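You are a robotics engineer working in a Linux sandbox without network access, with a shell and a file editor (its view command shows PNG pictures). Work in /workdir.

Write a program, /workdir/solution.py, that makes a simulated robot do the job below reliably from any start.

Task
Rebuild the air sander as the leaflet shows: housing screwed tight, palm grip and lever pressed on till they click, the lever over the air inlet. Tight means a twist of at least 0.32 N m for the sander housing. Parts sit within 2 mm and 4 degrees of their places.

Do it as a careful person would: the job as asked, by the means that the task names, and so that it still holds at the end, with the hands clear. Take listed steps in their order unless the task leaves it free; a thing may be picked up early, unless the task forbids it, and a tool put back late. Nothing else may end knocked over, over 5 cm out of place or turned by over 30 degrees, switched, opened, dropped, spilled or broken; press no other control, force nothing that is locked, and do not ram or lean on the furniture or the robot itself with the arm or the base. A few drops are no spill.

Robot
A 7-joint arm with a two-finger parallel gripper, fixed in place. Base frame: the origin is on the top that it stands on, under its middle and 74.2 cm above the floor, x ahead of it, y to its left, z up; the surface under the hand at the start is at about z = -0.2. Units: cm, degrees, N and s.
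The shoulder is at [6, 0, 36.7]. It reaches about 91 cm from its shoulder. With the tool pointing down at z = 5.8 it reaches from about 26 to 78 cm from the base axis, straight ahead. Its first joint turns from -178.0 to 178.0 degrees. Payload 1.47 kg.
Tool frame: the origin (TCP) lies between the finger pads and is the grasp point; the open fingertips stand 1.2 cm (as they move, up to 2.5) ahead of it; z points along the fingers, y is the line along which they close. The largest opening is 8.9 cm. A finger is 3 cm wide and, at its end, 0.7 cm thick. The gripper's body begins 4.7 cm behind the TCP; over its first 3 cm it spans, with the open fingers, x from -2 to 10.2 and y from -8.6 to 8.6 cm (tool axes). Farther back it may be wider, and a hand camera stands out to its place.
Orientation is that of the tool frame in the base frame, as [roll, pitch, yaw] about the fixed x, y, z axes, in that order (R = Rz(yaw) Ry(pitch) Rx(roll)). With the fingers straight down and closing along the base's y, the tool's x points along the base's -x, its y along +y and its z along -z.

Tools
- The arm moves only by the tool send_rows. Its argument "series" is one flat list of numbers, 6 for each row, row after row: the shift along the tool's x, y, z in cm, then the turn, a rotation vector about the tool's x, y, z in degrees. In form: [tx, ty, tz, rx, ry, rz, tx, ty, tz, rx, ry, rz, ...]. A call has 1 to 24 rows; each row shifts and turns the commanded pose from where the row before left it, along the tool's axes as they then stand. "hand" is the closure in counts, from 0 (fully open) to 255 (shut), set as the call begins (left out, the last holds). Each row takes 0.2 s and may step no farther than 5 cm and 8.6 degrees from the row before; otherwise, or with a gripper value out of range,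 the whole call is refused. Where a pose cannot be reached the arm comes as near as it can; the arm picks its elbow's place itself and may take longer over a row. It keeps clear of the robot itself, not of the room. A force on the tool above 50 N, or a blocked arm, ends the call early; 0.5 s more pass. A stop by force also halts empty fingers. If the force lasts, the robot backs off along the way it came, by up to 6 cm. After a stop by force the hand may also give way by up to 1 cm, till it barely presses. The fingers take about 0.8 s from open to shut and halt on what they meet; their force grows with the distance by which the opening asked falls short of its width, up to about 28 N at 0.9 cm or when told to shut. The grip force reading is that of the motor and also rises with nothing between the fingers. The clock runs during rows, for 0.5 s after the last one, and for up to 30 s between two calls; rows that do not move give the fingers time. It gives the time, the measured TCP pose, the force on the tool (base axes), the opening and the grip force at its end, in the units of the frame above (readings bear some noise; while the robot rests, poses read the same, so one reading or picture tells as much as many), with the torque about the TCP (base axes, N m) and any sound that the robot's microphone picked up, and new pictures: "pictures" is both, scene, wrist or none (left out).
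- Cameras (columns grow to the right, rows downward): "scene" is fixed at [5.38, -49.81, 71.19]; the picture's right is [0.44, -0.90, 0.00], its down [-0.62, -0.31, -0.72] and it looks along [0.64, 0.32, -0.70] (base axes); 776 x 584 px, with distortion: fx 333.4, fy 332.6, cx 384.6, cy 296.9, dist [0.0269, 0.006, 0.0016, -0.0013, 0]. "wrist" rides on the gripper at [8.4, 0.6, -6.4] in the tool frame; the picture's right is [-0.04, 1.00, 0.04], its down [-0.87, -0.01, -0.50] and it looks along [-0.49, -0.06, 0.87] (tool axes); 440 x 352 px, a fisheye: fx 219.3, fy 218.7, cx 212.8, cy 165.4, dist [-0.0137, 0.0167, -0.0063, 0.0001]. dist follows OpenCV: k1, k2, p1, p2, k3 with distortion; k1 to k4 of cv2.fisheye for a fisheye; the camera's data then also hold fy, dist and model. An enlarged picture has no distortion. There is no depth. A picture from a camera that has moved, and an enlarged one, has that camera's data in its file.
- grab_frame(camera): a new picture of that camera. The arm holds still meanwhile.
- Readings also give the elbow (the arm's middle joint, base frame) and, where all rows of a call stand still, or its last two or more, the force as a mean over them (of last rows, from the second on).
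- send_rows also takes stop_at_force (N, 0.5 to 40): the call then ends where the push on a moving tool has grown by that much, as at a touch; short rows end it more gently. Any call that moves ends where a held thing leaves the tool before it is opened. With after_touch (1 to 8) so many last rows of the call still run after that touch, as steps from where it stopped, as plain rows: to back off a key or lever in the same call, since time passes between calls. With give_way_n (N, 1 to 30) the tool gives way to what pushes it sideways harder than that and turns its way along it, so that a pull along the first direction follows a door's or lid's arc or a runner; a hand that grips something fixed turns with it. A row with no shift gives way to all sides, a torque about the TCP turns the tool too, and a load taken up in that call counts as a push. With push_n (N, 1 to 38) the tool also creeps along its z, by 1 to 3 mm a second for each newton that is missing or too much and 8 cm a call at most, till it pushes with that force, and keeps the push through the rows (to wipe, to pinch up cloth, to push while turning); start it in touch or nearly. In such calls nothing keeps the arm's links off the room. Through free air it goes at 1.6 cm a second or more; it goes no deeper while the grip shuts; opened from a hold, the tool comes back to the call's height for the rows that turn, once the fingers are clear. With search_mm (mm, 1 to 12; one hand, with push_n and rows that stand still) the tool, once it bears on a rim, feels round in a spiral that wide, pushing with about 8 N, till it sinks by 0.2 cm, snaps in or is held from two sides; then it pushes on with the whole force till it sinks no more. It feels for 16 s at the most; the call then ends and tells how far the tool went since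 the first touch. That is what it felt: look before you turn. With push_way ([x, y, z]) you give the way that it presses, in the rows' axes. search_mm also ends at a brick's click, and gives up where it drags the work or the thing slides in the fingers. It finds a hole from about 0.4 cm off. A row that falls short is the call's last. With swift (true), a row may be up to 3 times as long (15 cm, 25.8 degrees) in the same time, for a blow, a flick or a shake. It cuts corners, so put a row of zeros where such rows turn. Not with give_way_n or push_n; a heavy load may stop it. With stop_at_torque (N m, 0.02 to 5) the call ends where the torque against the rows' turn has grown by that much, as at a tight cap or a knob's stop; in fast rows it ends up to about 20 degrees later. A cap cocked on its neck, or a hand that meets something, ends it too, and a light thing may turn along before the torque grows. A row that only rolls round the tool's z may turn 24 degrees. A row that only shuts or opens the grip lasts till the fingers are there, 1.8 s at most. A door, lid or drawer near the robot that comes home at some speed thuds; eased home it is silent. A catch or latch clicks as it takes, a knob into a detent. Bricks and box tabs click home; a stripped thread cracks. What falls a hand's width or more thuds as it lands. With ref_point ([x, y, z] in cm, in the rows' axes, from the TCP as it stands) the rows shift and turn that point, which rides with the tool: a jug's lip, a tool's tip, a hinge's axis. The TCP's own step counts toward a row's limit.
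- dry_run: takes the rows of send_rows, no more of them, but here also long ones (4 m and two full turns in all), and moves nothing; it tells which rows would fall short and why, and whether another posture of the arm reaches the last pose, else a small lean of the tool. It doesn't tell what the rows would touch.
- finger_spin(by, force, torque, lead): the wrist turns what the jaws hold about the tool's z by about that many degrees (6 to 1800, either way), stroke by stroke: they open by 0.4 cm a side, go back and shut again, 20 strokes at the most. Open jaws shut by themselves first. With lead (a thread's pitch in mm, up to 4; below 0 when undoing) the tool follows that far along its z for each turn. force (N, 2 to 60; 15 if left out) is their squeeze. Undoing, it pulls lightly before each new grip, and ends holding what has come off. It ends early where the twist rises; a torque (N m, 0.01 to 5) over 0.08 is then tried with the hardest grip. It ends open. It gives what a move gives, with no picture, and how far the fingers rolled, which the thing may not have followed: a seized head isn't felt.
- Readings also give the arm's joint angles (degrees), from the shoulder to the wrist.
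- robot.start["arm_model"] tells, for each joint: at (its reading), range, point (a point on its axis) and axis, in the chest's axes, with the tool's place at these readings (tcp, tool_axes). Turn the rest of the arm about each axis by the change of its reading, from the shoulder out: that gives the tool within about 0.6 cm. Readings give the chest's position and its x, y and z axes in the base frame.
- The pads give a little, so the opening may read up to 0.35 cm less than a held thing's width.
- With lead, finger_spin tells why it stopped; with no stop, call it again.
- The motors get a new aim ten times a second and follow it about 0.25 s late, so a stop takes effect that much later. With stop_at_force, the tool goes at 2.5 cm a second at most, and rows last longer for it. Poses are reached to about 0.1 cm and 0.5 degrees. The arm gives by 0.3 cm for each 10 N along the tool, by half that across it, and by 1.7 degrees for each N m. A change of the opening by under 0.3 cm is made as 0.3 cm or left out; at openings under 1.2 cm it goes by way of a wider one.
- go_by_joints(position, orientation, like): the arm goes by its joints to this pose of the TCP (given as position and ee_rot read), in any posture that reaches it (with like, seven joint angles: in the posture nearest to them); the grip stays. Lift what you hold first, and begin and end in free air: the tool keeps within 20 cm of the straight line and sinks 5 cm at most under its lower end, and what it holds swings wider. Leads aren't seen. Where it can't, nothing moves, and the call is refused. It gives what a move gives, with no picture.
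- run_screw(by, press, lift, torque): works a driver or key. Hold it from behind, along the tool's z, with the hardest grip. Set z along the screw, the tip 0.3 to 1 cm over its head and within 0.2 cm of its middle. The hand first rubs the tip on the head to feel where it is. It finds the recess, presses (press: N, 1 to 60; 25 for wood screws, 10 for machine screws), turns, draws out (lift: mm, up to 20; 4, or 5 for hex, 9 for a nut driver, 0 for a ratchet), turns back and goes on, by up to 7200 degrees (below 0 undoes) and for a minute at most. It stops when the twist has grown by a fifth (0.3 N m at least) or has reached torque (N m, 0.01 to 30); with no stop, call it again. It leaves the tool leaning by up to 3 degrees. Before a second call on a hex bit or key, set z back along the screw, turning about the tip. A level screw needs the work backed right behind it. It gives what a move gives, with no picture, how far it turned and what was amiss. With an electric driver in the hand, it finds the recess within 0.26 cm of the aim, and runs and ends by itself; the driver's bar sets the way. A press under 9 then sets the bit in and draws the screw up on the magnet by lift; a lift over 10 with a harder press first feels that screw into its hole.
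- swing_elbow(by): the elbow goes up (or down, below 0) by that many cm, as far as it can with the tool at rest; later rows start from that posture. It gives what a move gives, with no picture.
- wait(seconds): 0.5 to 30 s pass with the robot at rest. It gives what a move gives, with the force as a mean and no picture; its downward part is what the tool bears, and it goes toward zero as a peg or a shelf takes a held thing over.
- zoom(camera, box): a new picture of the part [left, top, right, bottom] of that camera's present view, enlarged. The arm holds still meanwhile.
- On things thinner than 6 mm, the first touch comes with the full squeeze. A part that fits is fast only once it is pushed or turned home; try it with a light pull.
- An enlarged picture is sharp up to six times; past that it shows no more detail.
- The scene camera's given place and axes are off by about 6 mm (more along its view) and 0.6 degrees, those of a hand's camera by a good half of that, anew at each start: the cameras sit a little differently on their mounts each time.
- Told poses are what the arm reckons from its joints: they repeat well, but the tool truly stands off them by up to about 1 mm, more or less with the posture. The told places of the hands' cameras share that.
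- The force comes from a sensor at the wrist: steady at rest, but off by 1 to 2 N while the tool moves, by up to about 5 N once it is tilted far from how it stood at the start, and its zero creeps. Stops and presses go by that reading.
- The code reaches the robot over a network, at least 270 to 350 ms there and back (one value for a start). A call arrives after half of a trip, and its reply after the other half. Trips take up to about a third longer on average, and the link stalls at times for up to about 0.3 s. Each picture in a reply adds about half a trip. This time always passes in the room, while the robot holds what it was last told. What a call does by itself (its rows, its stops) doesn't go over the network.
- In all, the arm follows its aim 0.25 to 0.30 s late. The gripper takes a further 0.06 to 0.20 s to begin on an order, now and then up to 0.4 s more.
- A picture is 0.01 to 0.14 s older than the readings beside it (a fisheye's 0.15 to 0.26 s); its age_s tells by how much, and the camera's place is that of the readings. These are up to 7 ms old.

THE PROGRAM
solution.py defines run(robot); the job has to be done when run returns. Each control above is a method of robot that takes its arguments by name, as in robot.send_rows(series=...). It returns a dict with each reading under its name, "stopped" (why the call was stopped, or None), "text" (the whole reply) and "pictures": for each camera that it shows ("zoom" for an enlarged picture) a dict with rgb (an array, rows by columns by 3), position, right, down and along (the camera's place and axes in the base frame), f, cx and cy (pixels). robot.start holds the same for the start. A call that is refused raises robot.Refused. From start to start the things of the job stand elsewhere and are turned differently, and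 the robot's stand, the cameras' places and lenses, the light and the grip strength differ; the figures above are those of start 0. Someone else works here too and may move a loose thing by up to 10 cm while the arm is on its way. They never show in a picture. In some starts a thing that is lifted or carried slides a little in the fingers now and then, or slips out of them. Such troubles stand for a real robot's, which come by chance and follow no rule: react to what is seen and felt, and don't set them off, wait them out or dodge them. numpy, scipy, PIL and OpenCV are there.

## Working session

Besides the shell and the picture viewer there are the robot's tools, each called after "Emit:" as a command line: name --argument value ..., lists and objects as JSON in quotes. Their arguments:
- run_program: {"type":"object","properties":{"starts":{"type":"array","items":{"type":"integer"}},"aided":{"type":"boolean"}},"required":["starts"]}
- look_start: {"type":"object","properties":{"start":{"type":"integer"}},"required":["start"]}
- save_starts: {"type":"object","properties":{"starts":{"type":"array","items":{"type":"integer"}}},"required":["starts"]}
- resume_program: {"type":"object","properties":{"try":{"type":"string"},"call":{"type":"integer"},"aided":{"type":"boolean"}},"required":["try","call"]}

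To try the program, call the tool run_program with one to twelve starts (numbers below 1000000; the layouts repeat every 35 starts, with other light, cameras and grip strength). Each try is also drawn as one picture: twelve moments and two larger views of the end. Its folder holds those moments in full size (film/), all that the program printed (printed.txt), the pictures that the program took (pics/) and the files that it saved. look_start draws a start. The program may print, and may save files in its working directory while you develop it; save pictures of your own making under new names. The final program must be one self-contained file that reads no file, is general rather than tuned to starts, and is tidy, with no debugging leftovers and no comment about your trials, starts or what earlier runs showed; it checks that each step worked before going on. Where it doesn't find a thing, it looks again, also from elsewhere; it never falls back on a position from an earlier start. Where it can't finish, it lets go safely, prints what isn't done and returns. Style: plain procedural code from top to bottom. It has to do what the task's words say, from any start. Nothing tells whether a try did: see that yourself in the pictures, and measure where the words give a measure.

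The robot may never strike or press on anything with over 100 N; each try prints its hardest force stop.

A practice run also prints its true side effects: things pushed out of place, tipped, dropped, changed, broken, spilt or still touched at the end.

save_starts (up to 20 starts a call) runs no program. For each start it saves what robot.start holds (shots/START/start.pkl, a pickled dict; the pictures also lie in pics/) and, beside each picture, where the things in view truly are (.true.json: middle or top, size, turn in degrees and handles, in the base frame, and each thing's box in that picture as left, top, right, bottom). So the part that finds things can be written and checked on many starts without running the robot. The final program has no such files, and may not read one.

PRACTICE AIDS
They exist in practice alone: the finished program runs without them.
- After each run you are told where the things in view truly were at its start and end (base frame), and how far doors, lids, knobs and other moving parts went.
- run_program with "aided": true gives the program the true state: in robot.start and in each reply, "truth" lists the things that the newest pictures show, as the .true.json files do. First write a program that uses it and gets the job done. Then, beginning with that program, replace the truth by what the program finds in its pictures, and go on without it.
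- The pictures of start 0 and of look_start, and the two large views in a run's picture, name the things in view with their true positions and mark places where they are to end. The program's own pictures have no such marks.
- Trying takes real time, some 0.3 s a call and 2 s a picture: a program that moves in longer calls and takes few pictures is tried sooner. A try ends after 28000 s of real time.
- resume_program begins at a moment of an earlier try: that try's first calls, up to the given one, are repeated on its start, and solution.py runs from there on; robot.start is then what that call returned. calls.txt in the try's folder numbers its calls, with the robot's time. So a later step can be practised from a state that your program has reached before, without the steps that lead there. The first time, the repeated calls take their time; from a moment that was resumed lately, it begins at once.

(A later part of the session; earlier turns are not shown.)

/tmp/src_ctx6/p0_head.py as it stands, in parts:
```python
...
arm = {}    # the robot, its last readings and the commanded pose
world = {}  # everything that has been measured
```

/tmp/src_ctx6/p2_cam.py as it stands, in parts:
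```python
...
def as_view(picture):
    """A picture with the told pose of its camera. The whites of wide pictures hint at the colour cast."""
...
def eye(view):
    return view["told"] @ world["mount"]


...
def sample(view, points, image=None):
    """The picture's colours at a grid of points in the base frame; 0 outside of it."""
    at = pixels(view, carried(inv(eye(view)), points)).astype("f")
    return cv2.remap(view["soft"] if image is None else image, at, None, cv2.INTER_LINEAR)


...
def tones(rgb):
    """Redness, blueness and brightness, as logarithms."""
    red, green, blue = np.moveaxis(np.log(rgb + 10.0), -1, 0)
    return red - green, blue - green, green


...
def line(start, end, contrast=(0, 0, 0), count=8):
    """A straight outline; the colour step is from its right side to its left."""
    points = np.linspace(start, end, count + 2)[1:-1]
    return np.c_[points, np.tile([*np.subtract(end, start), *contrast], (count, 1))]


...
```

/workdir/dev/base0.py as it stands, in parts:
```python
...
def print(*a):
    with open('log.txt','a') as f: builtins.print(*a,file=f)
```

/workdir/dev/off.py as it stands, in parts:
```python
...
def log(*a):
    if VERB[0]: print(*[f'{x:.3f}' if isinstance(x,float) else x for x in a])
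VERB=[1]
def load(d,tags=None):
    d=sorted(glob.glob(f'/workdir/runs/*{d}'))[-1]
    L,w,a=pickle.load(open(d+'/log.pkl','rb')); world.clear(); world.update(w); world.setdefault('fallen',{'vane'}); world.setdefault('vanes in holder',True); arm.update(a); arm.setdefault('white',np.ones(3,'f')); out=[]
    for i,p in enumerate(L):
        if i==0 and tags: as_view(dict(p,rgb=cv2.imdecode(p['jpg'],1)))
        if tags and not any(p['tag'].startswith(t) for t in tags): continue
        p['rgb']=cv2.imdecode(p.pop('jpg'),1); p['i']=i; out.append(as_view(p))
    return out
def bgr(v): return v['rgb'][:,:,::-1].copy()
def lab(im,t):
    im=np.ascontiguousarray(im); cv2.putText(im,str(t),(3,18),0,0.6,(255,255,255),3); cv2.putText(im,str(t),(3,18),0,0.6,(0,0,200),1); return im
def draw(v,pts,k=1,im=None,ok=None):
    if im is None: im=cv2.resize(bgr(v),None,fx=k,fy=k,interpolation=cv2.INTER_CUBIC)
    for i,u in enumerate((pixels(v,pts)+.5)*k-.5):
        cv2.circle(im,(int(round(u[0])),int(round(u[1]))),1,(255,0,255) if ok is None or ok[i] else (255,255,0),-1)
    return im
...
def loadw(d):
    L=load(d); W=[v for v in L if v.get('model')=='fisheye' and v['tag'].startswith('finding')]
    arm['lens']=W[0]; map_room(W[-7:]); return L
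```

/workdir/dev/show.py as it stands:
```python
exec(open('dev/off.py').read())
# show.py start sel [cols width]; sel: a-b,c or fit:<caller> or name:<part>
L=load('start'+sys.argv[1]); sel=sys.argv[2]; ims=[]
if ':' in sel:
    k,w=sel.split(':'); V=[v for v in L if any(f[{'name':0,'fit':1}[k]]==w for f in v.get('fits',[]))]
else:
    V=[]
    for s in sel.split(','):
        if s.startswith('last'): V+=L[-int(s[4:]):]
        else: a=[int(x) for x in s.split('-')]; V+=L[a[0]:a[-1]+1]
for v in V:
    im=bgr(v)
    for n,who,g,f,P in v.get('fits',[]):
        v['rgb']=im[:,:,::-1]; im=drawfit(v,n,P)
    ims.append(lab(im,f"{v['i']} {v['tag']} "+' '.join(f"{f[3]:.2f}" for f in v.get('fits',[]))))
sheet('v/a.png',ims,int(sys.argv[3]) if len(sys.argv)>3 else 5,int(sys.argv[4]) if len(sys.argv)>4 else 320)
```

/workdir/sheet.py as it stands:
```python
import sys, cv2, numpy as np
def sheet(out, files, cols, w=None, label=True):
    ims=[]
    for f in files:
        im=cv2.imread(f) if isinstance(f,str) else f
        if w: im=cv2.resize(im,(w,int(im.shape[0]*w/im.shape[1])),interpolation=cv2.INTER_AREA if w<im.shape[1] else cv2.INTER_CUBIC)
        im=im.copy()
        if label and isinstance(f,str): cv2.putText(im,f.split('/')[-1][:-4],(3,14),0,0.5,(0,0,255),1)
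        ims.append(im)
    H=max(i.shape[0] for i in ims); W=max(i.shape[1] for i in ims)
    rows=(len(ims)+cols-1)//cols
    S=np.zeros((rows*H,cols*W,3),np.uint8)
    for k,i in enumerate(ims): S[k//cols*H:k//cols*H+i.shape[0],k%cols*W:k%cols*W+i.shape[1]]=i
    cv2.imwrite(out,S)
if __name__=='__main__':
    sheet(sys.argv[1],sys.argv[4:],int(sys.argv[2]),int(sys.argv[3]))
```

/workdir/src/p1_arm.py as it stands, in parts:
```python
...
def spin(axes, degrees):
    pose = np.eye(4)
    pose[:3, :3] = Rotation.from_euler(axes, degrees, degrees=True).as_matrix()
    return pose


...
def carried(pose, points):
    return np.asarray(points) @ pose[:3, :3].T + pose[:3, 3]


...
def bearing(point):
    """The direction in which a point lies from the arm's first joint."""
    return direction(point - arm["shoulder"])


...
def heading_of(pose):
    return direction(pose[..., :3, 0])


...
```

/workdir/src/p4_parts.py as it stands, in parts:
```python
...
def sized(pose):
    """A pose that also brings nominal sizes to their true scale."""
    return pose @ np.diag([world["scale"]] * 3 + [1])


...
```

```bash
cd /workdir && for s in 271 275; do d=runs/036_start$s; n=$(grep -n "passed its limit" $d/log.txt | head -1 | cut -d: -f1); sed -n "$((n-12)),+16p" $d/log.txt | grep -v ^press| cut -c1-200; echo; done; d=runs/036_start277; n=$(grep -n "===== vanes" $d/log.txt | cut -d: -f1); sed -n "$n,\$p" $d/log.txt | grep -vE "wait|pic |go_b|send" | cut -c1-170; python3 dev/show.py 277 last6 3 500
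```

```text
#482 770.2 send [50.22, -10.15, 11.38] F [-3.4, 0.4, 7.2] Tz 0.000 w 1.320  
#483 771.7 send [50.23, -10.16, 11.34] F [-4.0, 0.4, 12.1] Tz 0.010 w 1.320  
#484 773.1 send [50.21, -10.15, 11.14] F [-4.5, 0.5, 13.3] Tz 0.000 w 1.320  
#485 774.6 send [50.22, -10.15, 11.03] F [-4.2, -0.1, 16.7] Tz 0.020 w 1.320  
#486 776.1 send [50.21, -10.14, 10.78] F [-5.5, 1.0, 19.8] Tz 0.010 w 1.320  
#487 777.5 send [50.21, -10.14, 10.77] F [-6.5, 1.1, 24.2] Tz 0.020 w 1.350  
#488 778.8 send [50.24, -10.16, 10.8] F [-0.3, -0.5, 0.4] Tz -0.010 w 1.320   | stopped in row 3: the force on the tool passed its limit at 50 N (the readings are from after the stop); the commanded p
#489 780.3 send [50.19, -10.13, 13.27] F [-0.2, -0.3, 0.4] Tz 0.000 w 1.320  
RESULT small bearing 0.034 
===== housing
#490 782.4 send [50.21, -10.13, 13.27] F [-0.3, -0.3, 0.1] Tz 0.000 w 8.880 {'hand': 0} 

#121 192.5 send [23.02, -37.89, 8.75] F [-0.8, 1.8, 27.0] Tz 0.010 w 1.360  
#122 193.9 send [23.02, -37.87, 8.53] F [0.1, 0.2, 26.6] Tz 0.010 w 1.360  
#123 195.4 send [23.04, -37.87, 8.16] F [-0.9, 0.5, 26.5] Tz 0.000 w 1.360  
#124 196.9 send [23.04, -37.87, 7.87] F [-0.7, 0.9, 26.7] Tz 0.000 w 1.360  
#125 198.4 send [23.02, -37.88, 7.6] F [0.3, 0.4, 26.6] Tz 0.000 w 1.360  
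#126 199.8 send [23.02, -37.9, 7.44] F [-0.2, 1.1, 29.3] Tz -0.010 w 1.360  
#127 201.7 send [23.0, -37.89, 7.44] F [-0.7, -0.6, 0.9] Tz -0.050 w 0.920  stops so far: 1, the hardest at 57 N | stopped in row 3: the force on the tool passed its limit at 57 N (the readings are fr
#128 203.7 send [23.04, -37.94, 7.43] F [-0.9, 2.3, 8.1] Tz 0.000 w 1.280  stops so far: 1, the hardest at 57 N
#129 205.2 send [23.04, -37.94, 7.43] F [-2.4, 5.2, 16.0] Tz 0.020 w 1.320  stops so far: 1, the hardest at 57 N

===== vanes
travel [35.843 24.803 15.499] ends [5.429 5.001] gap 2.000 via 0
slots 0.832 4.741 [0.063 0.241 0.001] [[0, 0, 0], [0, 0, 0], [0, 0, 0], [0, 0, 0], [0, 0, 0]]
travel [24.798 10.235 20.874] ends [5.017 1.579] gap 1.379 via 0
spot holder 0.865 [20.035 14.742  0.456] 0.000
travel [21.797 16.564 22.272] ends [1.576 2.724] gap 1.376 via 0
fit holder 0.931 0.967 0.516 -0.071 TRUE err [-0.3 -0.6  0.5] yaw -0 tilt 0
vanes 5
travel [20.132 20.799  8.307] ends [2.742 1.545] gap 1.345 via 14
again vane 1.000 [-0.014  0.038 -0.   ] 0.000
travel [39.134 27.518 14.798] ends [1.484 1.68 ] gap 1.284 via 0
lined up [ 0.667 -0.645  0.337]
insert vane 6.025 (0, 0)
travel [35.843 24.803 15.499] ends [6.068 5.001] gap 2.000 via 0
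slots 0.839 4.370 [0.134 0.152 0.001] [[0, 0, 0], [0, 0, 0], [0, 0, 0], [1, 0, 0], [0, 0, 0]]
travel [24.746 10.239 20.874] ends [4.987 1.556] gap 1.356 via 0
spot holder 0.924 [19.973 14.736  0.456] 0.000
travel [21.732 16.562 22.272] ends [1.542 2.698] gap 1.342 via 0
fit holder 0.920 0.980 0.654 -0.068 TRUE err [-0.2 -0.5  0.7] yaw -0 tilt 0
vanes 4
EV nograsp
===== end
travel [24.755 10.247 20.874] ends [2.754 1.563] gap 1.363 via 0
spot holder 0.910 [19.983 14.745  0.456] 0.000
travel [21.742 16.571 22.272] ends [1.576 2.705] gap 1.376 via 0
fit holder 0.944 0.981 0.541 -0.058 TRUE err [-0.3 -0.6  0.7] yaw -0 tilt 0
travel [35.843 24.803 36.874] ends [ 2.715 11.772] gap 2.000 via 0
cpu 25.567
```

View /workdir/v/a.png

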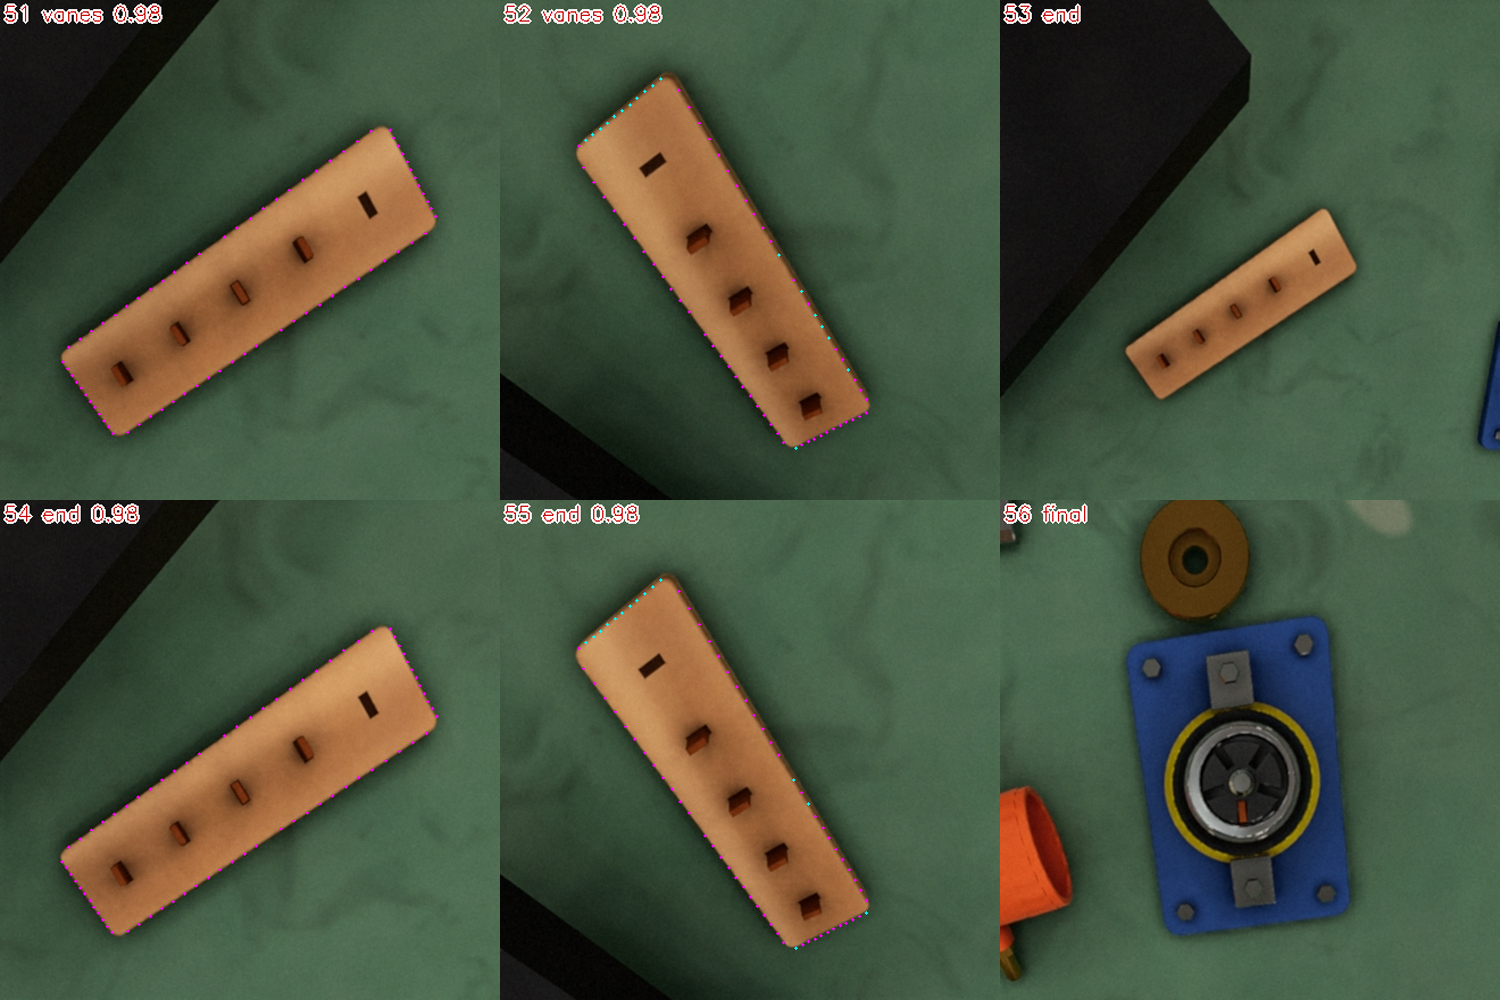

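```bash
cd /workdir && cat > dev/t52.py <<'E'
exec(open('dev/off.py').read()); VERB[0]=0
L=loadw('036_start277'); ims=[]
pts=np.vstack([line(a,b,count=40)[:,:3] for z in (world['table'],10) for a,b in [((14.3,-13.3,z),(14.3,21.3,z)),((14.3,21.3,z),(-14.3,21.3,z)),((14.3,-13.3,z),(-14.3,-13.3,z))]])
W=[v for v in L if v.get('model')=='fisheye']
W=sorted(W,key=lambda v:norm(eye(v)[:2,3]))[:3]
for v in W+[L[53]]:
    ims.append(draw(v,carried(inv(eye(v)),pts),2 if v.get('model')=='fisheye' else 1))
sheet('v/a.png',ims,2,800)
E
python3 dev/t52.py
```

```text
(no output)
```

View /workdir/v/a.png

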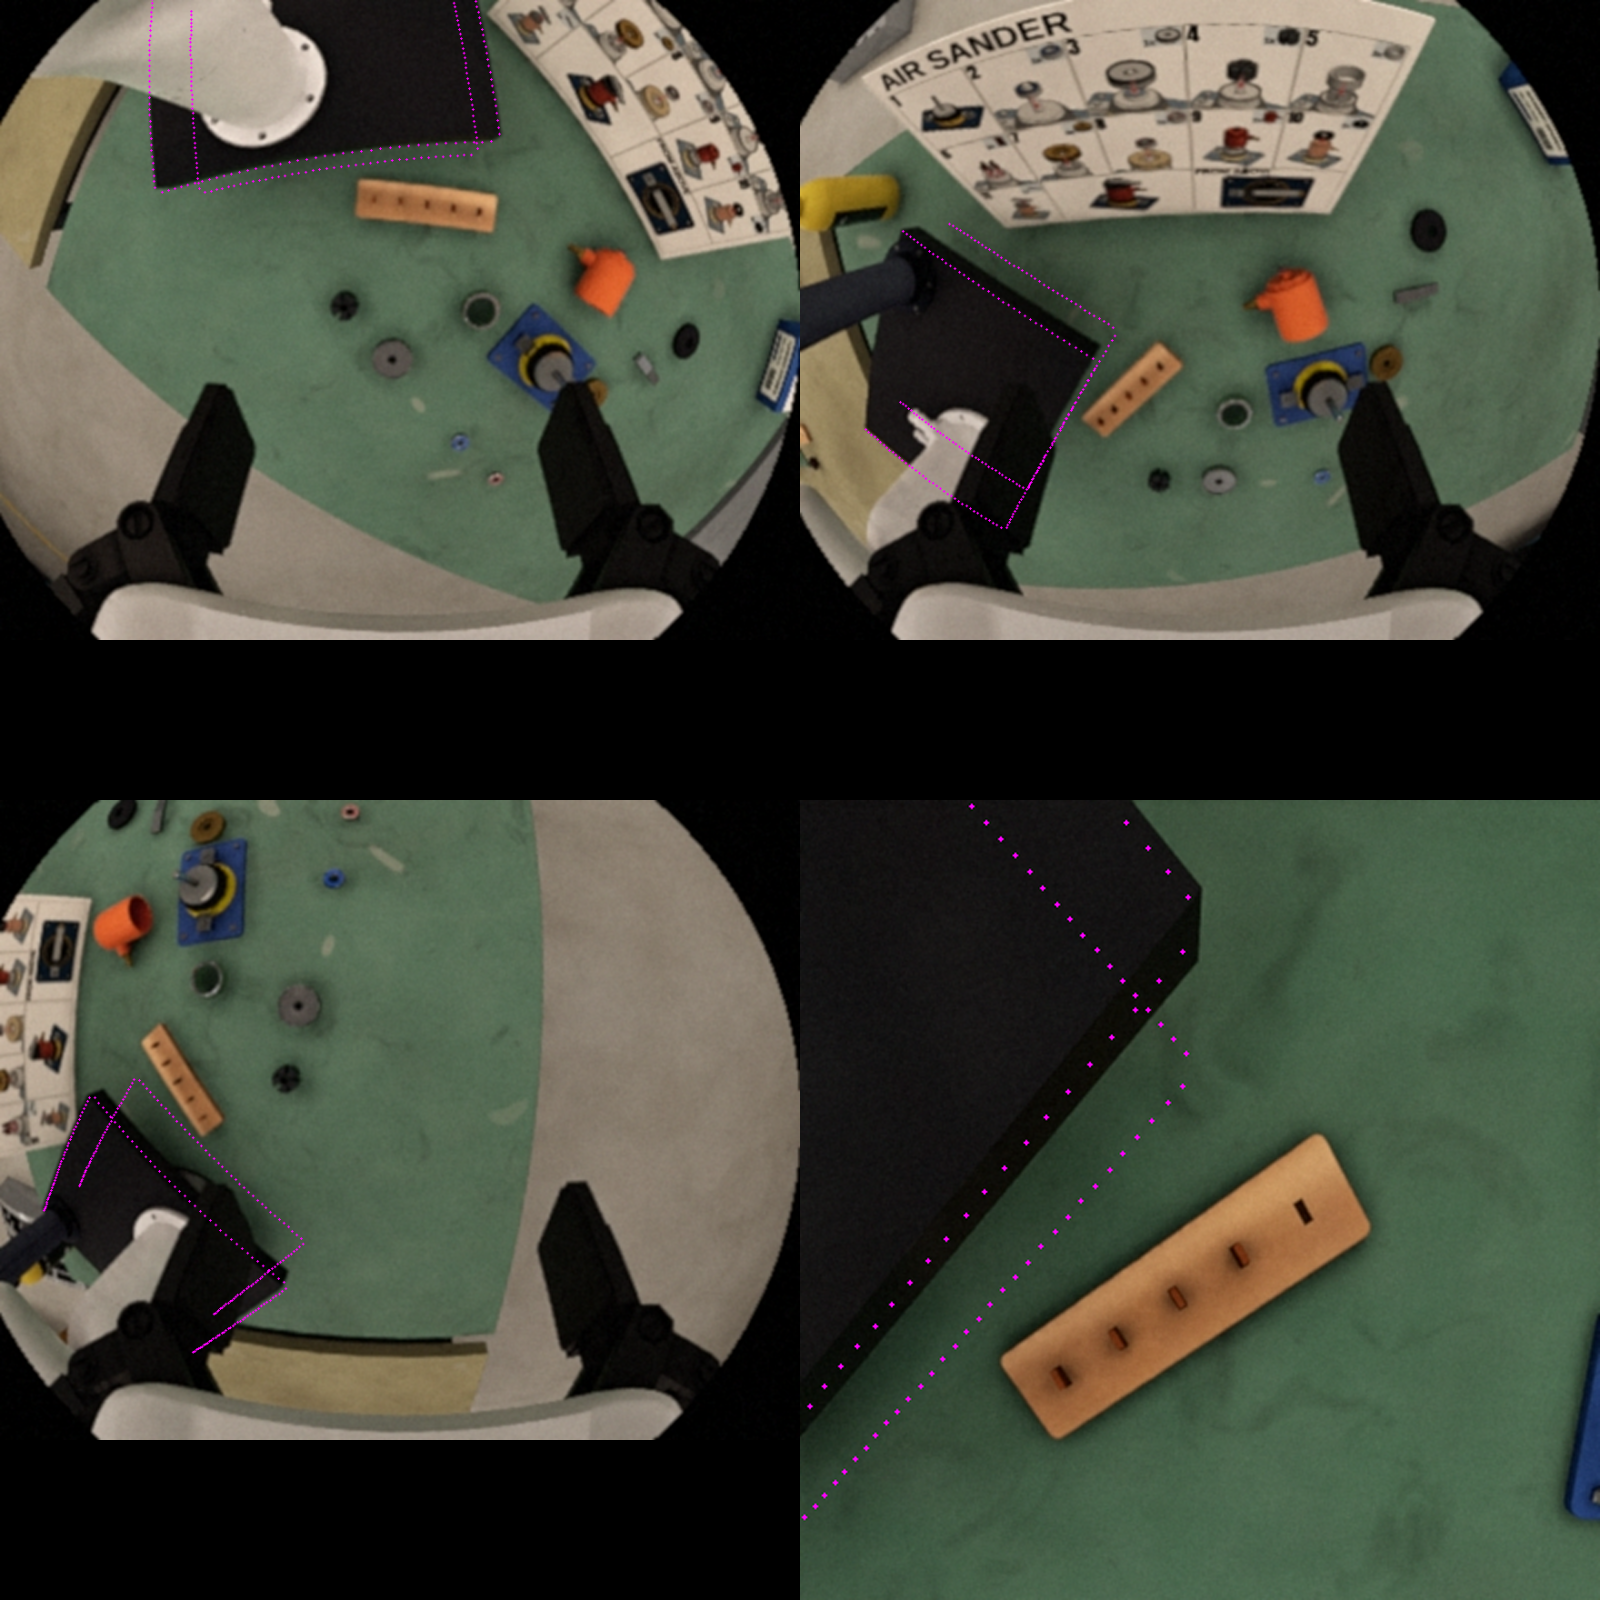

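```bash
cd /workdir && cat dev/t33.py; cat > dev/t53.py <<'E'
exec(open('dev/off.py').read()); VERB[0]=0
import os
ims=[]; A=[]
for d in sorted(sum([glob.glob(f'runs/{p}_*' if '_' not in p else f'runs/{p}') for p in sys.argv[1:]],[])):
    L,w,a=pickle.load(open(d+'/log.pkl','rb')); world.clear(); world.update(w); arm.update(a)
    V=[p for p in L if any(f[1]=='rotor_slots' for f in p.get('fits',[]))]
    if not V: continue
    p=V[-1]; p['rgb']=cv2.imdecode(p.pop('jpg'),1); v=as_view(p); P=p['fits'][-1][4]; out=[]
    for s in range(0,360,72):
        r=np.arange(0.5,2.0,0.01); g=np.array([[(x,y,1.78) for x in r] for y in (-.06,-.03,0,.03,.06)])
        red=tones(sample(v,carried(sized(P@spin('z',s)),g)).mean(0))[0]; m=red>0.6*red.max()
        if red.max()>.25: out.append((r[m][0]+r[m][-1])/2); A.append(out[-1])
    print(d[5:],np.round(out,2))
    if out and max(out)>1.24: ims.append(lab(bgr(v),d[-3:]))
print(np.percentile(A,[0,5,25,50,75,90,95,100]))
if ims: sheet('v/a.png',ims[:6],3,520)
E
python3 dev/t53.py 034 035 036
```

```text
exec(open('dev/off.py').read())
import os
for d in sorted(glob.glob(f'runs/{sys.argv[1]}_*')):
    L=load(os.path.basename(d),['vanes']); V=[v for v in L if any(f[1]=='rotor_slots' for f in v.get('fits',[]))]
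    if not V: continue
    T=V[-1]['truth']; r=[t for t in T if t['name']=='slotted rotor'][0]; c=[t for t in T if t['name']=='motor cylinder'][0]
    o=[]
    for t in T:
        if t['name']=='rotor vane':
            e=np.subtract(t['centre'],r['centre']); o.append('%.2f@%d'%(norm(e[:2])/world['scale'],wrap(direction(e)-c['yaw'])))
    print(d[-3:],'%.2f'%world['scale'],o)
print([t for t in T if t['name']=='rotor vane'][0])
034_start233 [1.25 1.25 1.18 1.15 1.2 ]
034_start234 [1.26 1.27 1.2  1.14 1.58]
034_start235 [1.18 1.22 1.22 1.26 1.2 ]
034_start236 [1.24 1.15 1.12 1.2  1.28]
034_start237 [1.22 1.16 1.61 1.22 1.25]
034_start238 [1.25 1.22 1.16 1.16 1.21]
034_start239 [1.23 1.18 1.18 1.2  1.24]
034_start240 [1.27 1.17 1.16 1.21 1.26]
034_start241 [1.26 1.2  1.16 1.18 1.23]
034_start242 [1.21]
034_start243 [1.21 1.18 1.2  1.22 1.23]
034_start244 [1.14 1.22 1.25 1.24 1.17]
035_start245 [1.26 1.28 1.17 1.15 1.19]
035_start246 [1.27 1.22 1.13 1.12 1.22]
035_start249 [1.31 1.21 1.14 1.14 1.23]
035_start250 [1.21 1.24 1.25 1.19 1.17]
035_start252 [1.21 1.19 1.17 1.19 1.23]
035_start253 [1.28 1.22 1.12 1.12 1.23]
035_start254 [1.24 1.28 1.22 1.15 1.17]
035_start256 [1.22 1.3  1.21 1.18 1.18]
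035_start257 [1.2  1.28 1.24 1.15 1.13]
035_start259 [1.32 1.17 1.16 1.2  1.25]
035_start261 [1.29 1.19 1.18 1.24 1.25]
035_start262 [1.16 1.18 1.23 1.25 1.19]
036_start247 [1.28 1.33 1.2  1.12 1.17]
036_start266 [1.15 1.19 1.25 1.24 1.19]
036_start268 [1.26 1.2  1.14 1.23 1.24]
036_start270 [1.14 1.18 1.26 1.25 1.18]
036_start271 [1.27 1.22 1.12 1.18 1.28]
036_start274 [1.2  1.17 1.18 1.24 1.36]
036_start275 [1.28 1.16 1.13 1.22 1.27]
036_start277 [1.16]
036_start284 [1.29 1.21 1.13 1.13 1.24]
036_start288 [1.3  1.39 1.16 1.12 1.19]
036_start292 [1.29 1.24 1.13 1.16 1.22]
[1.115 1.13  1.17  1.21  1.245 1.28  1.294 1.61 ]
```

View /workdir/v/a.png

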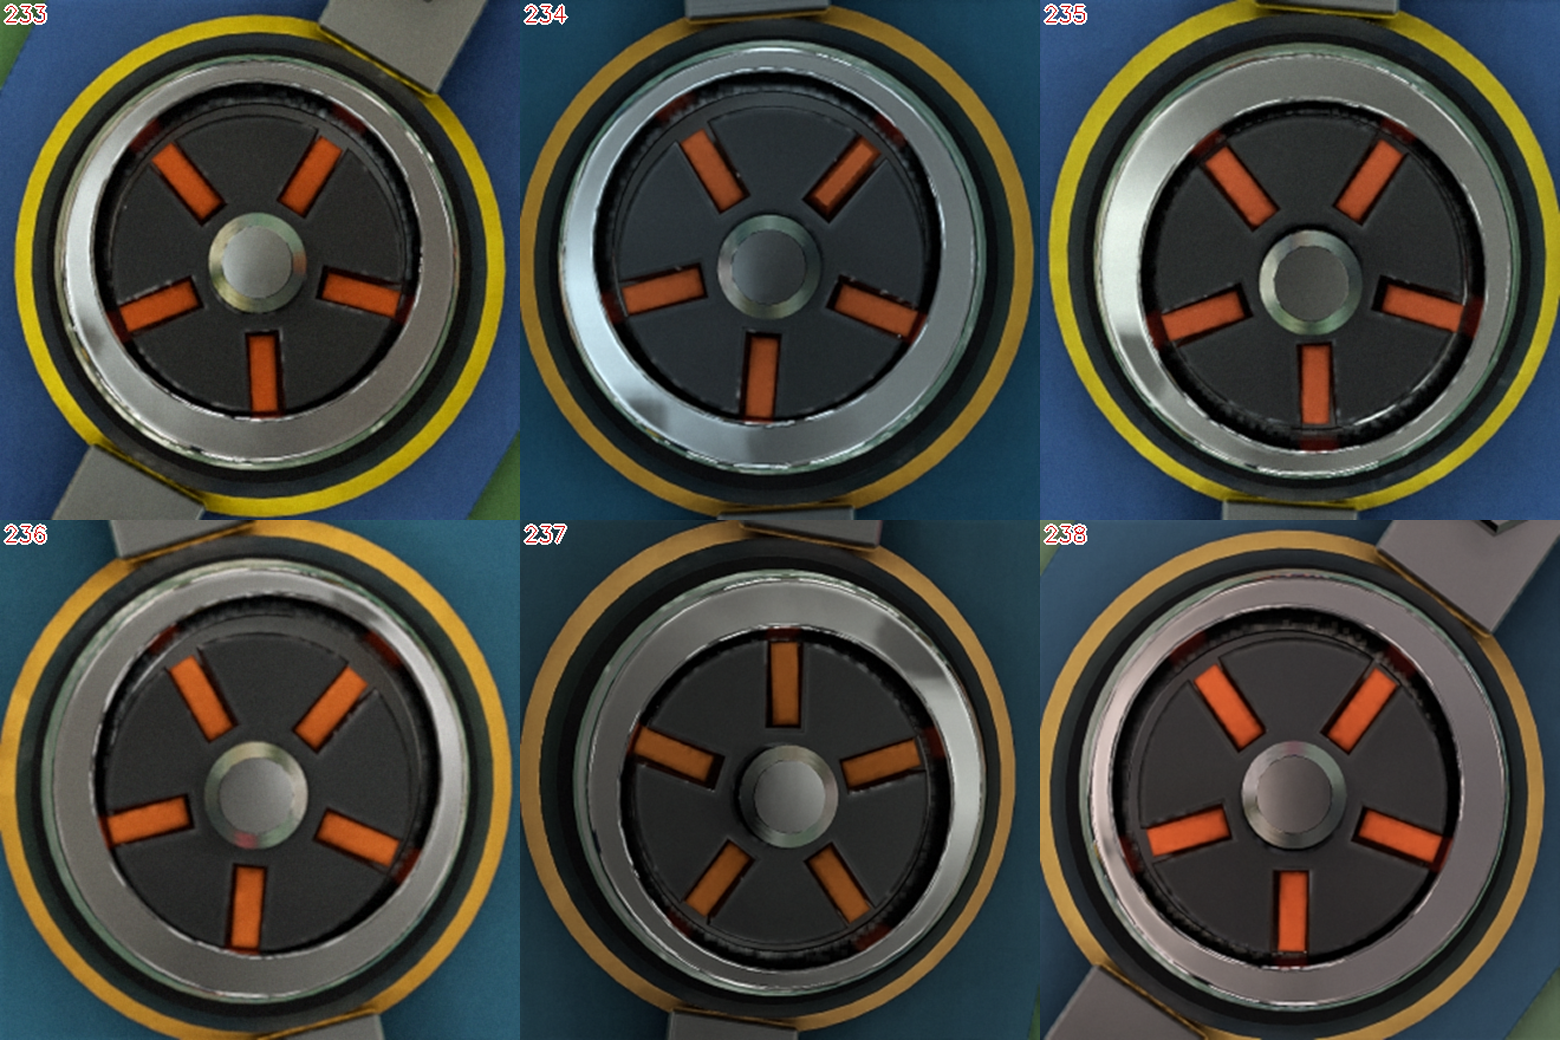

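```bash
cd /workdir && sed -i 's/out.append((r\[m\]\[0\]+r\[m\]\[-1\])\/2)/out.append(r[m][0]+.4)/; s/red=tones(sample(v,carried(sized(P@spin(.z.,s)),g)).mean(0))\[0\]; m=red>0.6\*red.max()/c=sample(v,carried(sized(P@spin("z",s)),g)).mean(0); red=(c[:,0]-c[:,2])\/100; m=red>.5*red.max()/; s/max(out)>1.24/max(out)>1.2/' dev/t53.py && python3 dev/t53.py 032 033 034 035 036 | awk '{print}' | grep -E "1\.[2-9]|1\.0[0-5]"
```

```text
Traceback (most recent call last):
  File "/workdir/dev/t53.py", line 8, in <module>
    p=V[-1]; p['rgb']=cv2.imdecode(p.pop('jpg'),1); v=as_view(p); P=p['fits'][-1][4]; out=[]
                                                      ~~~~~~~^^^
  File "/workdir/src/p2_cam.py", line 9, in as_view
    soft = cv2.GaussianBlur(rgb * np.sqrt(arm["white"][1] / arm["white"]), (0, 0), 0.8)
                                          ~~~^^^^^^^^^
KeyError: 'white'
```

View /workdir/v/a.png

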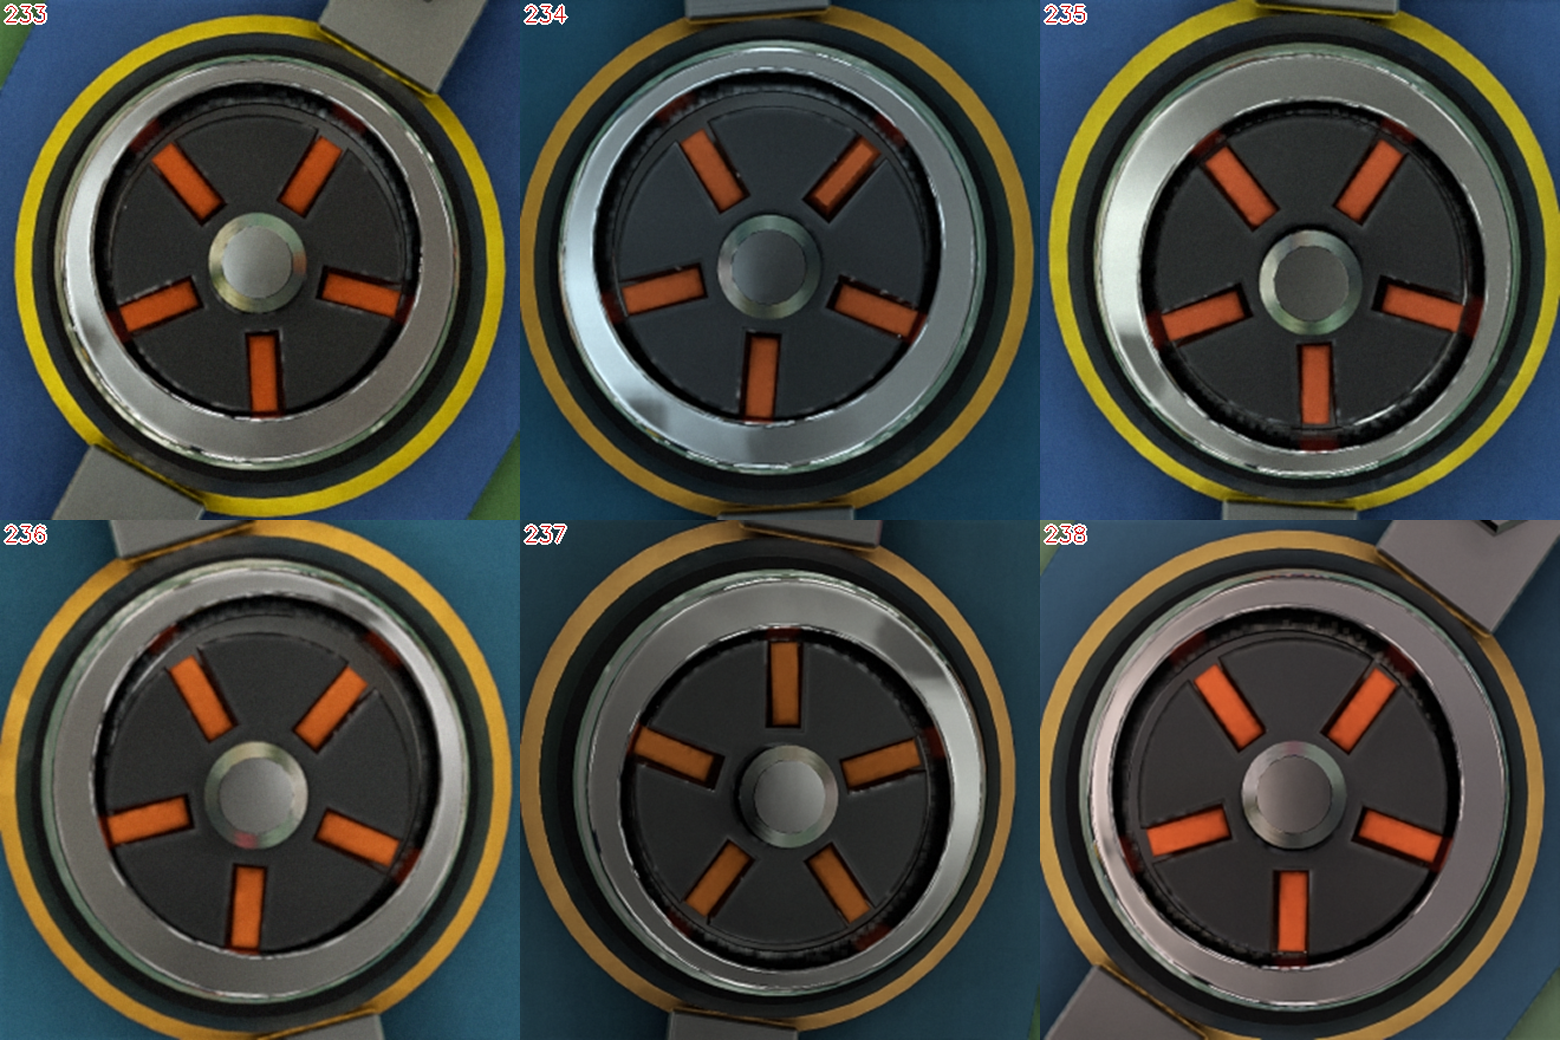

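```bash
cd /workdir && python3 dev/t53.py 034 035 036 | grep -E "1\.[2-9]|1\.0[0-5]"
```

```text
034_start235 [1.11 1.18 1.12 1.21 1.11]
034_start237 [1.12 1.13 1.21 1.11 1.13]
034_start240 [1.2  1.12 1.13 1.12 1.16]
034_start244 [1.12 1.23 1.13 1.12 1.13]
035_start250 [1.21 1.12 1.12 1.14 1.18]
035_start256 [1.11 1.22 1.15 1.18 1.16]
035_start259 [1.34 1.12 1.13 1.12 1.14]
035_start261 [1.21 1.14 1.17 1.2  1.14]
036_start247 [1.17 1.22 1.12 1.13 1.14]
036_start268 [1.12 1.13 1.14 1.24 1.12]
036_start271 [1.13 1.25 1.12 1.12 1.12]
036_start274 [1.12 1.13 1.14 1.12 1.35]
036_start275 [1.21 1.13 1.13 1.19 1.11]
036_start288 [1.17 1.4  1.15 1.14 1.13]
[1.1  1.11 1.12 1.13 1.15 1.19 1.21 1.4 ]
```

```bash
cd /workdir && cat > dev/t54.py <<'E'
exec(open('dev/off.py').read()); VERB[0]=0
import os,re
ims=[]
for d in sorted(sum([glob.glob(f'runs/{p}_*' if '_' not in p else f'runs/{p}') for p in sys.argv[1:]],[])):
    L,w,a=pickle.load(open(d+'/log.pkl','rb')); world.clear(); world.update(w); arm.update(a)
    V=[p for p in L if any(f[1]=='rotor_slots' for f in p.get('fits',[]))]
    lines=open(d+'/log.txt').read().splitlines(); prev={}
    for p in V:
        p['rgb']=cv2.imdecode(p.pop('jpg'),1); v=as_view(p); P=p['fits'][-1][4]; out={}
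        for s in range(0,360,72):
            r=np.arange(0.5,2.0,0.01); g=np.array([[(x,y,1.78) for x in r] for y in (-.06,-.03,0,.03,.06)])
            c=sample(v,carried(sized(P@spin("z",s)),g)).mean(0); red=(c[:,0]-c[:,2])/100; m=red>.5*red.max()
            if red.max()>.25: out[int(round(((heading_of(P)+s-bearing(world['foot'])-36)%360)/72))%5]=round(r[m][0]+.4,2)
        new=[k for k in out if k not in prev]; ch=[(k,prev[k],out[k]) for k in out if k in prev and abs(out[k]-prev[k])>.03]
        if ch: print(d,'CHANGED',ch)
        if new and out[new[0]]>float(os.environ.get('T',1.22)):
            n=[i for i,l in enumerate(lines) if l.startswith(f"#{p['call']} ")][0]; k=max(i for i in range(n) if lines[i].startswith('insert vane'))
            h=bearing(world['foot'])+36+72*new[0]; print(d[5:],'slot',new,'r',out[new[0]],'tilts',[t['tilt'] for t in p['truth'] if t['name']=='rotor vane'])
            for l in lines[k-4:k+4]:
                m=re.search(r'send (\[.*?\]) F (\[.*?\]) Tz \S+ (.*)',l)
                if m: print('   ',carried(spin('z',-h),np.array(eval(m[1]))-world['foot']).round(2),carried(spin('z',-h),eval(m[2])).round(1),m[3][:70])
            ims.append(lab(bgr(v),d[-3:]))
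        prev=out
if ims: sheet('v/a.png',ims[:6],3,520)
E
python3 dev/t54.py 035_start259 036_start27[14] 036_start288 036_start268
```

```text
035_start259 slot [4] r 1.34 tilts [0, 0, 0, 0, 0]
    [ 2.2   0.14 10.9 ] [-0.6  0.2 -0.1] w 0.300 {'stop_at_force': 5} 
    [2.22 0.19 9.97] [-0.4  0.1 -0.3] w 0.300 {'stop_at_force': 4} 
    [2.24 0.17 9.58] [-0.4  0.1 -0.1] w 0.300 {'stop_at_force': 3} stopped in row 4: TOUCH
    [2.19 0.12 9.65] [ 2.   0.4 -0.4] w 0.300  
    [2.11 0.16 9.62] [-0.6  0.   0.1] w 1.000 {'hand': 229} 
    [ 2.1   0.14 10.77] [-0.5  0.  -0.4] w 1.000  
036_start268 slot [3] r 1.25 tilts [0, 0, 0, 0, 0]
    [ 2.26 -0.07 11.07] [ 0.1 -0.1  0.4] w 0.280 {'stop_at_force': 5} 
    [ 2.24 -0.03 10.16] [-0.1  0.2 -0.2] w 0.280 {'stop_at_force': 4} 
    [2.25 0.01 9.7 ] [0.1 0.1 0.2] w 0.280 {'stop_at_force': 3} stopped in row 4: TOUCH
    [ 2.19 -0.06  9.69] [1.  0.2 0. ] w 0.280  
    [2.08 0.04 9.73] [-0.4  0.4  1. ] w 0.800 {'hand': 230} 
    [ 2.15 -0.02 10.92] [-0.  -0.2  0. ] w 0.800  
runs/036_start268 CHANGED [(3, np.float64(1.25), np.float64(1.22))]
runs/036_start268 CHANGED [(3, np.float64(1.21), np.float64(1.24))]
036_start271 slot [1] r 1.27 tilts [0, 0]
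    [ 2.31 -0.02 11.32] [-0.3  0.2 -0.5] w 0.270 {'stop_at_force': 5} 
    [ 2.3  -0.02 10.28] [-0.6  0.4  0.1] w 0.270 {'stop_at_force': 4} 
    [ 2.3  -0.06  9.85] [-0.4  0.3 -0.2] w 0.270 {'stop_at_force': 3} stopped in row 4: TOUCH
    [2.24 0.03 9.86] [2.6 0.2 0.4] w 0.270  
    [2.13 0.05 9.88] [-0.6  0.4  0.7] w 0.810 {'hand': 230} 
    [ 2.14  0.06 11.02] [-0.4  0.3 -0.4] w 0.810  
runs/036_start271 CHANGED [(1, np.float64(1.27), np.float64(1.23))]
runs/036_start271 CHANGED [(1, np.float64(1.22), np.float64(1.25))]
runs/036_start274 CHANGED [(1, np.float64(1.19), np.float64(1.16))]
036_start274 slot [3] r 1.35 tilts [0, 0, 0]
    [ 2.18  0.01 11.43] [-0.2  0.2  0.1] w 0.290 {'stop_at_force': 5} 
    [ 2.2  -0.04 10.47] [-0.1  0.3  0. ] w 0.290 {'stop_at_force': 4} 
    [ 2.18  0.03 10.03] [-0.2  0.4  0.6] w 0.290 {'stop_at_force': 3} stopped in row 4: TOUCH
    [ 2.17  0.01 10.04] [1.6 0.9 0.4] w 0.290  
    [ 2.1  -0.05 10.06] [-0.5  0.   1.2] w 1.010 {'hand': 229} 
    [ 2.06  0.03 11.21] [0.  0.1 0. ] w 1.010  
runs/036_start274 CHANGED [(3, np.float64(1.35), np.float64(1.31))]
runs/036_start274 CHANGED [(1, np.float64(1.17), np.float64(1.14)), (3, np.float64(1.31), np.float64(1.35))]
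runs/036_start288 CHANGED [(4, np.float64(1.2), np.float64(1.17))]
036_start288 slot [0] r 1.4 tilts [0, 0, 0, 0, 0]
    [ 2.29 -0.1  11.45] [-0.1  0.5  0.2] w 0.290 {'stop_at_force': 5} 
    [ 2.3  -0.09 10.48] [0.  0.6 0.1] w 0.290 {'stop_at_force': 4} 
    [ 2.3  -0.1  10.07] [-0.4  0.9  0.7] w 0.290 {'stop_at_force': 3} stopped in row 4: TOUCH
    [ 2.24 -0.15 10.07] [0.6 0.8 0.1] w 0.290  
    [ 2.23 -0.15 10.1 ] [-0.3  1.   1.3] w 1.010 {'hand': 229} 
    [ 2.18 -0.12 11.3 ] [-0.1  0.7  0. ] w 1.010  
```

View /workdir/v/a.png

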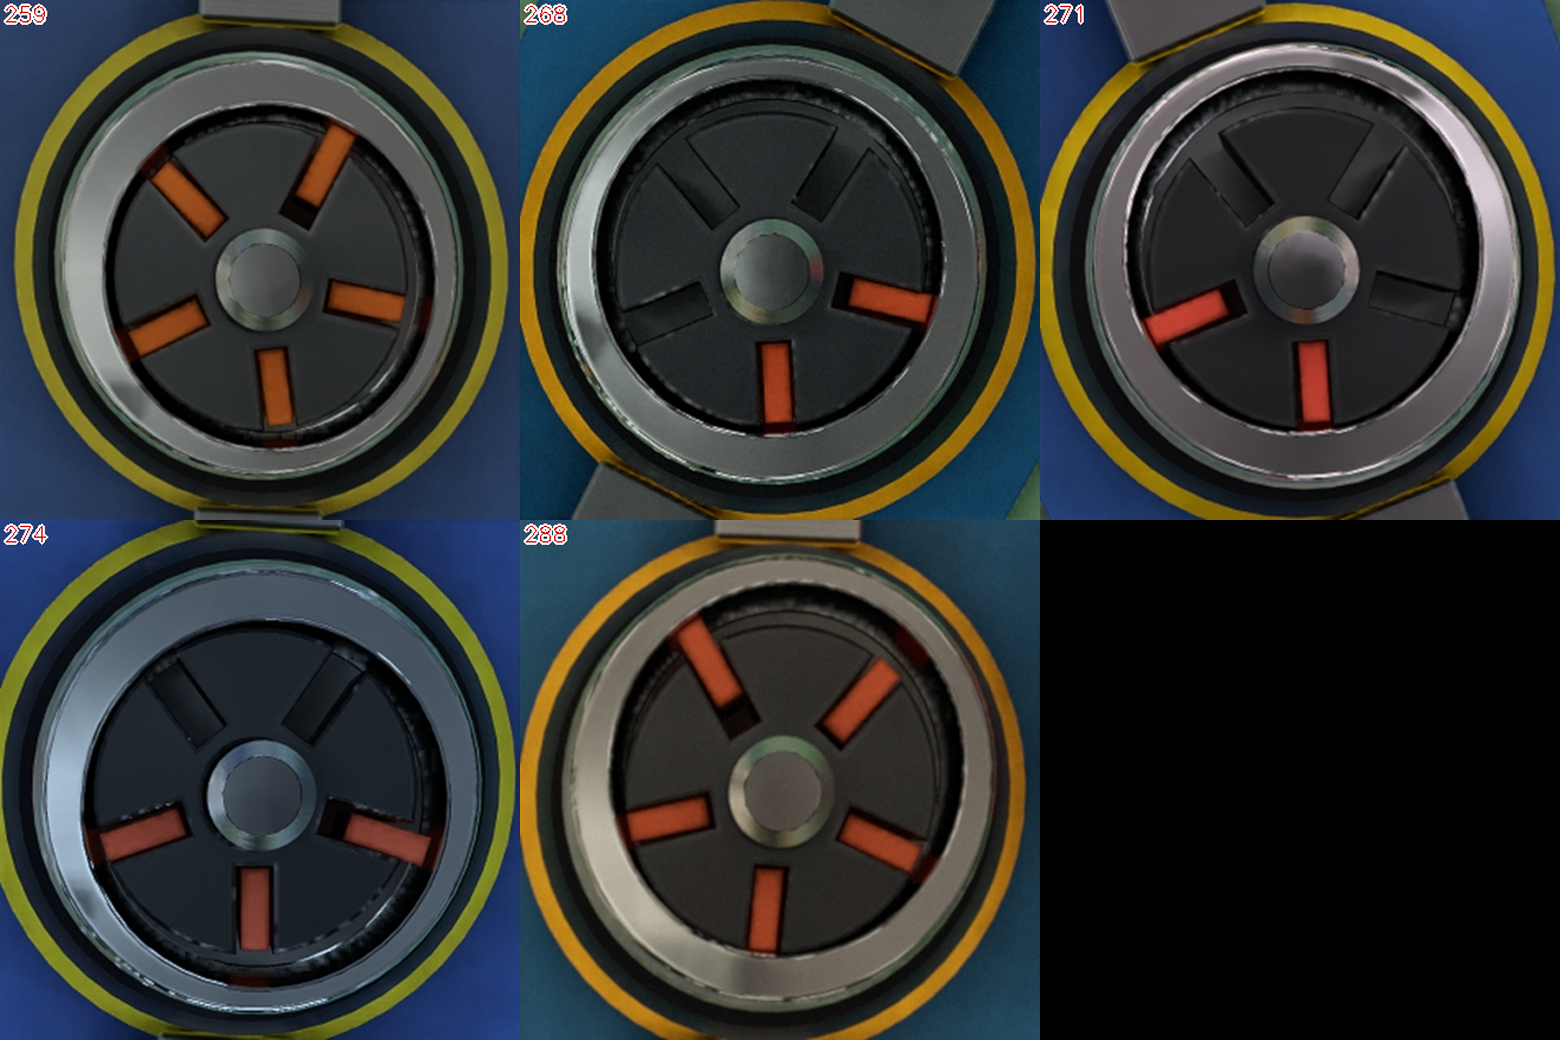

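```bash
cd /workdir; ls start0/pics pics | head -30; ls v | head -50
```

```text
pics:

start0/pics:
000_scene.json
000_scene.png
000_wrist.json
000_wrist.png
a.png
b.png
c.png
sc0.png
sc1.png
sc2.png
wr0.png
wr1.png
wr2.png
```

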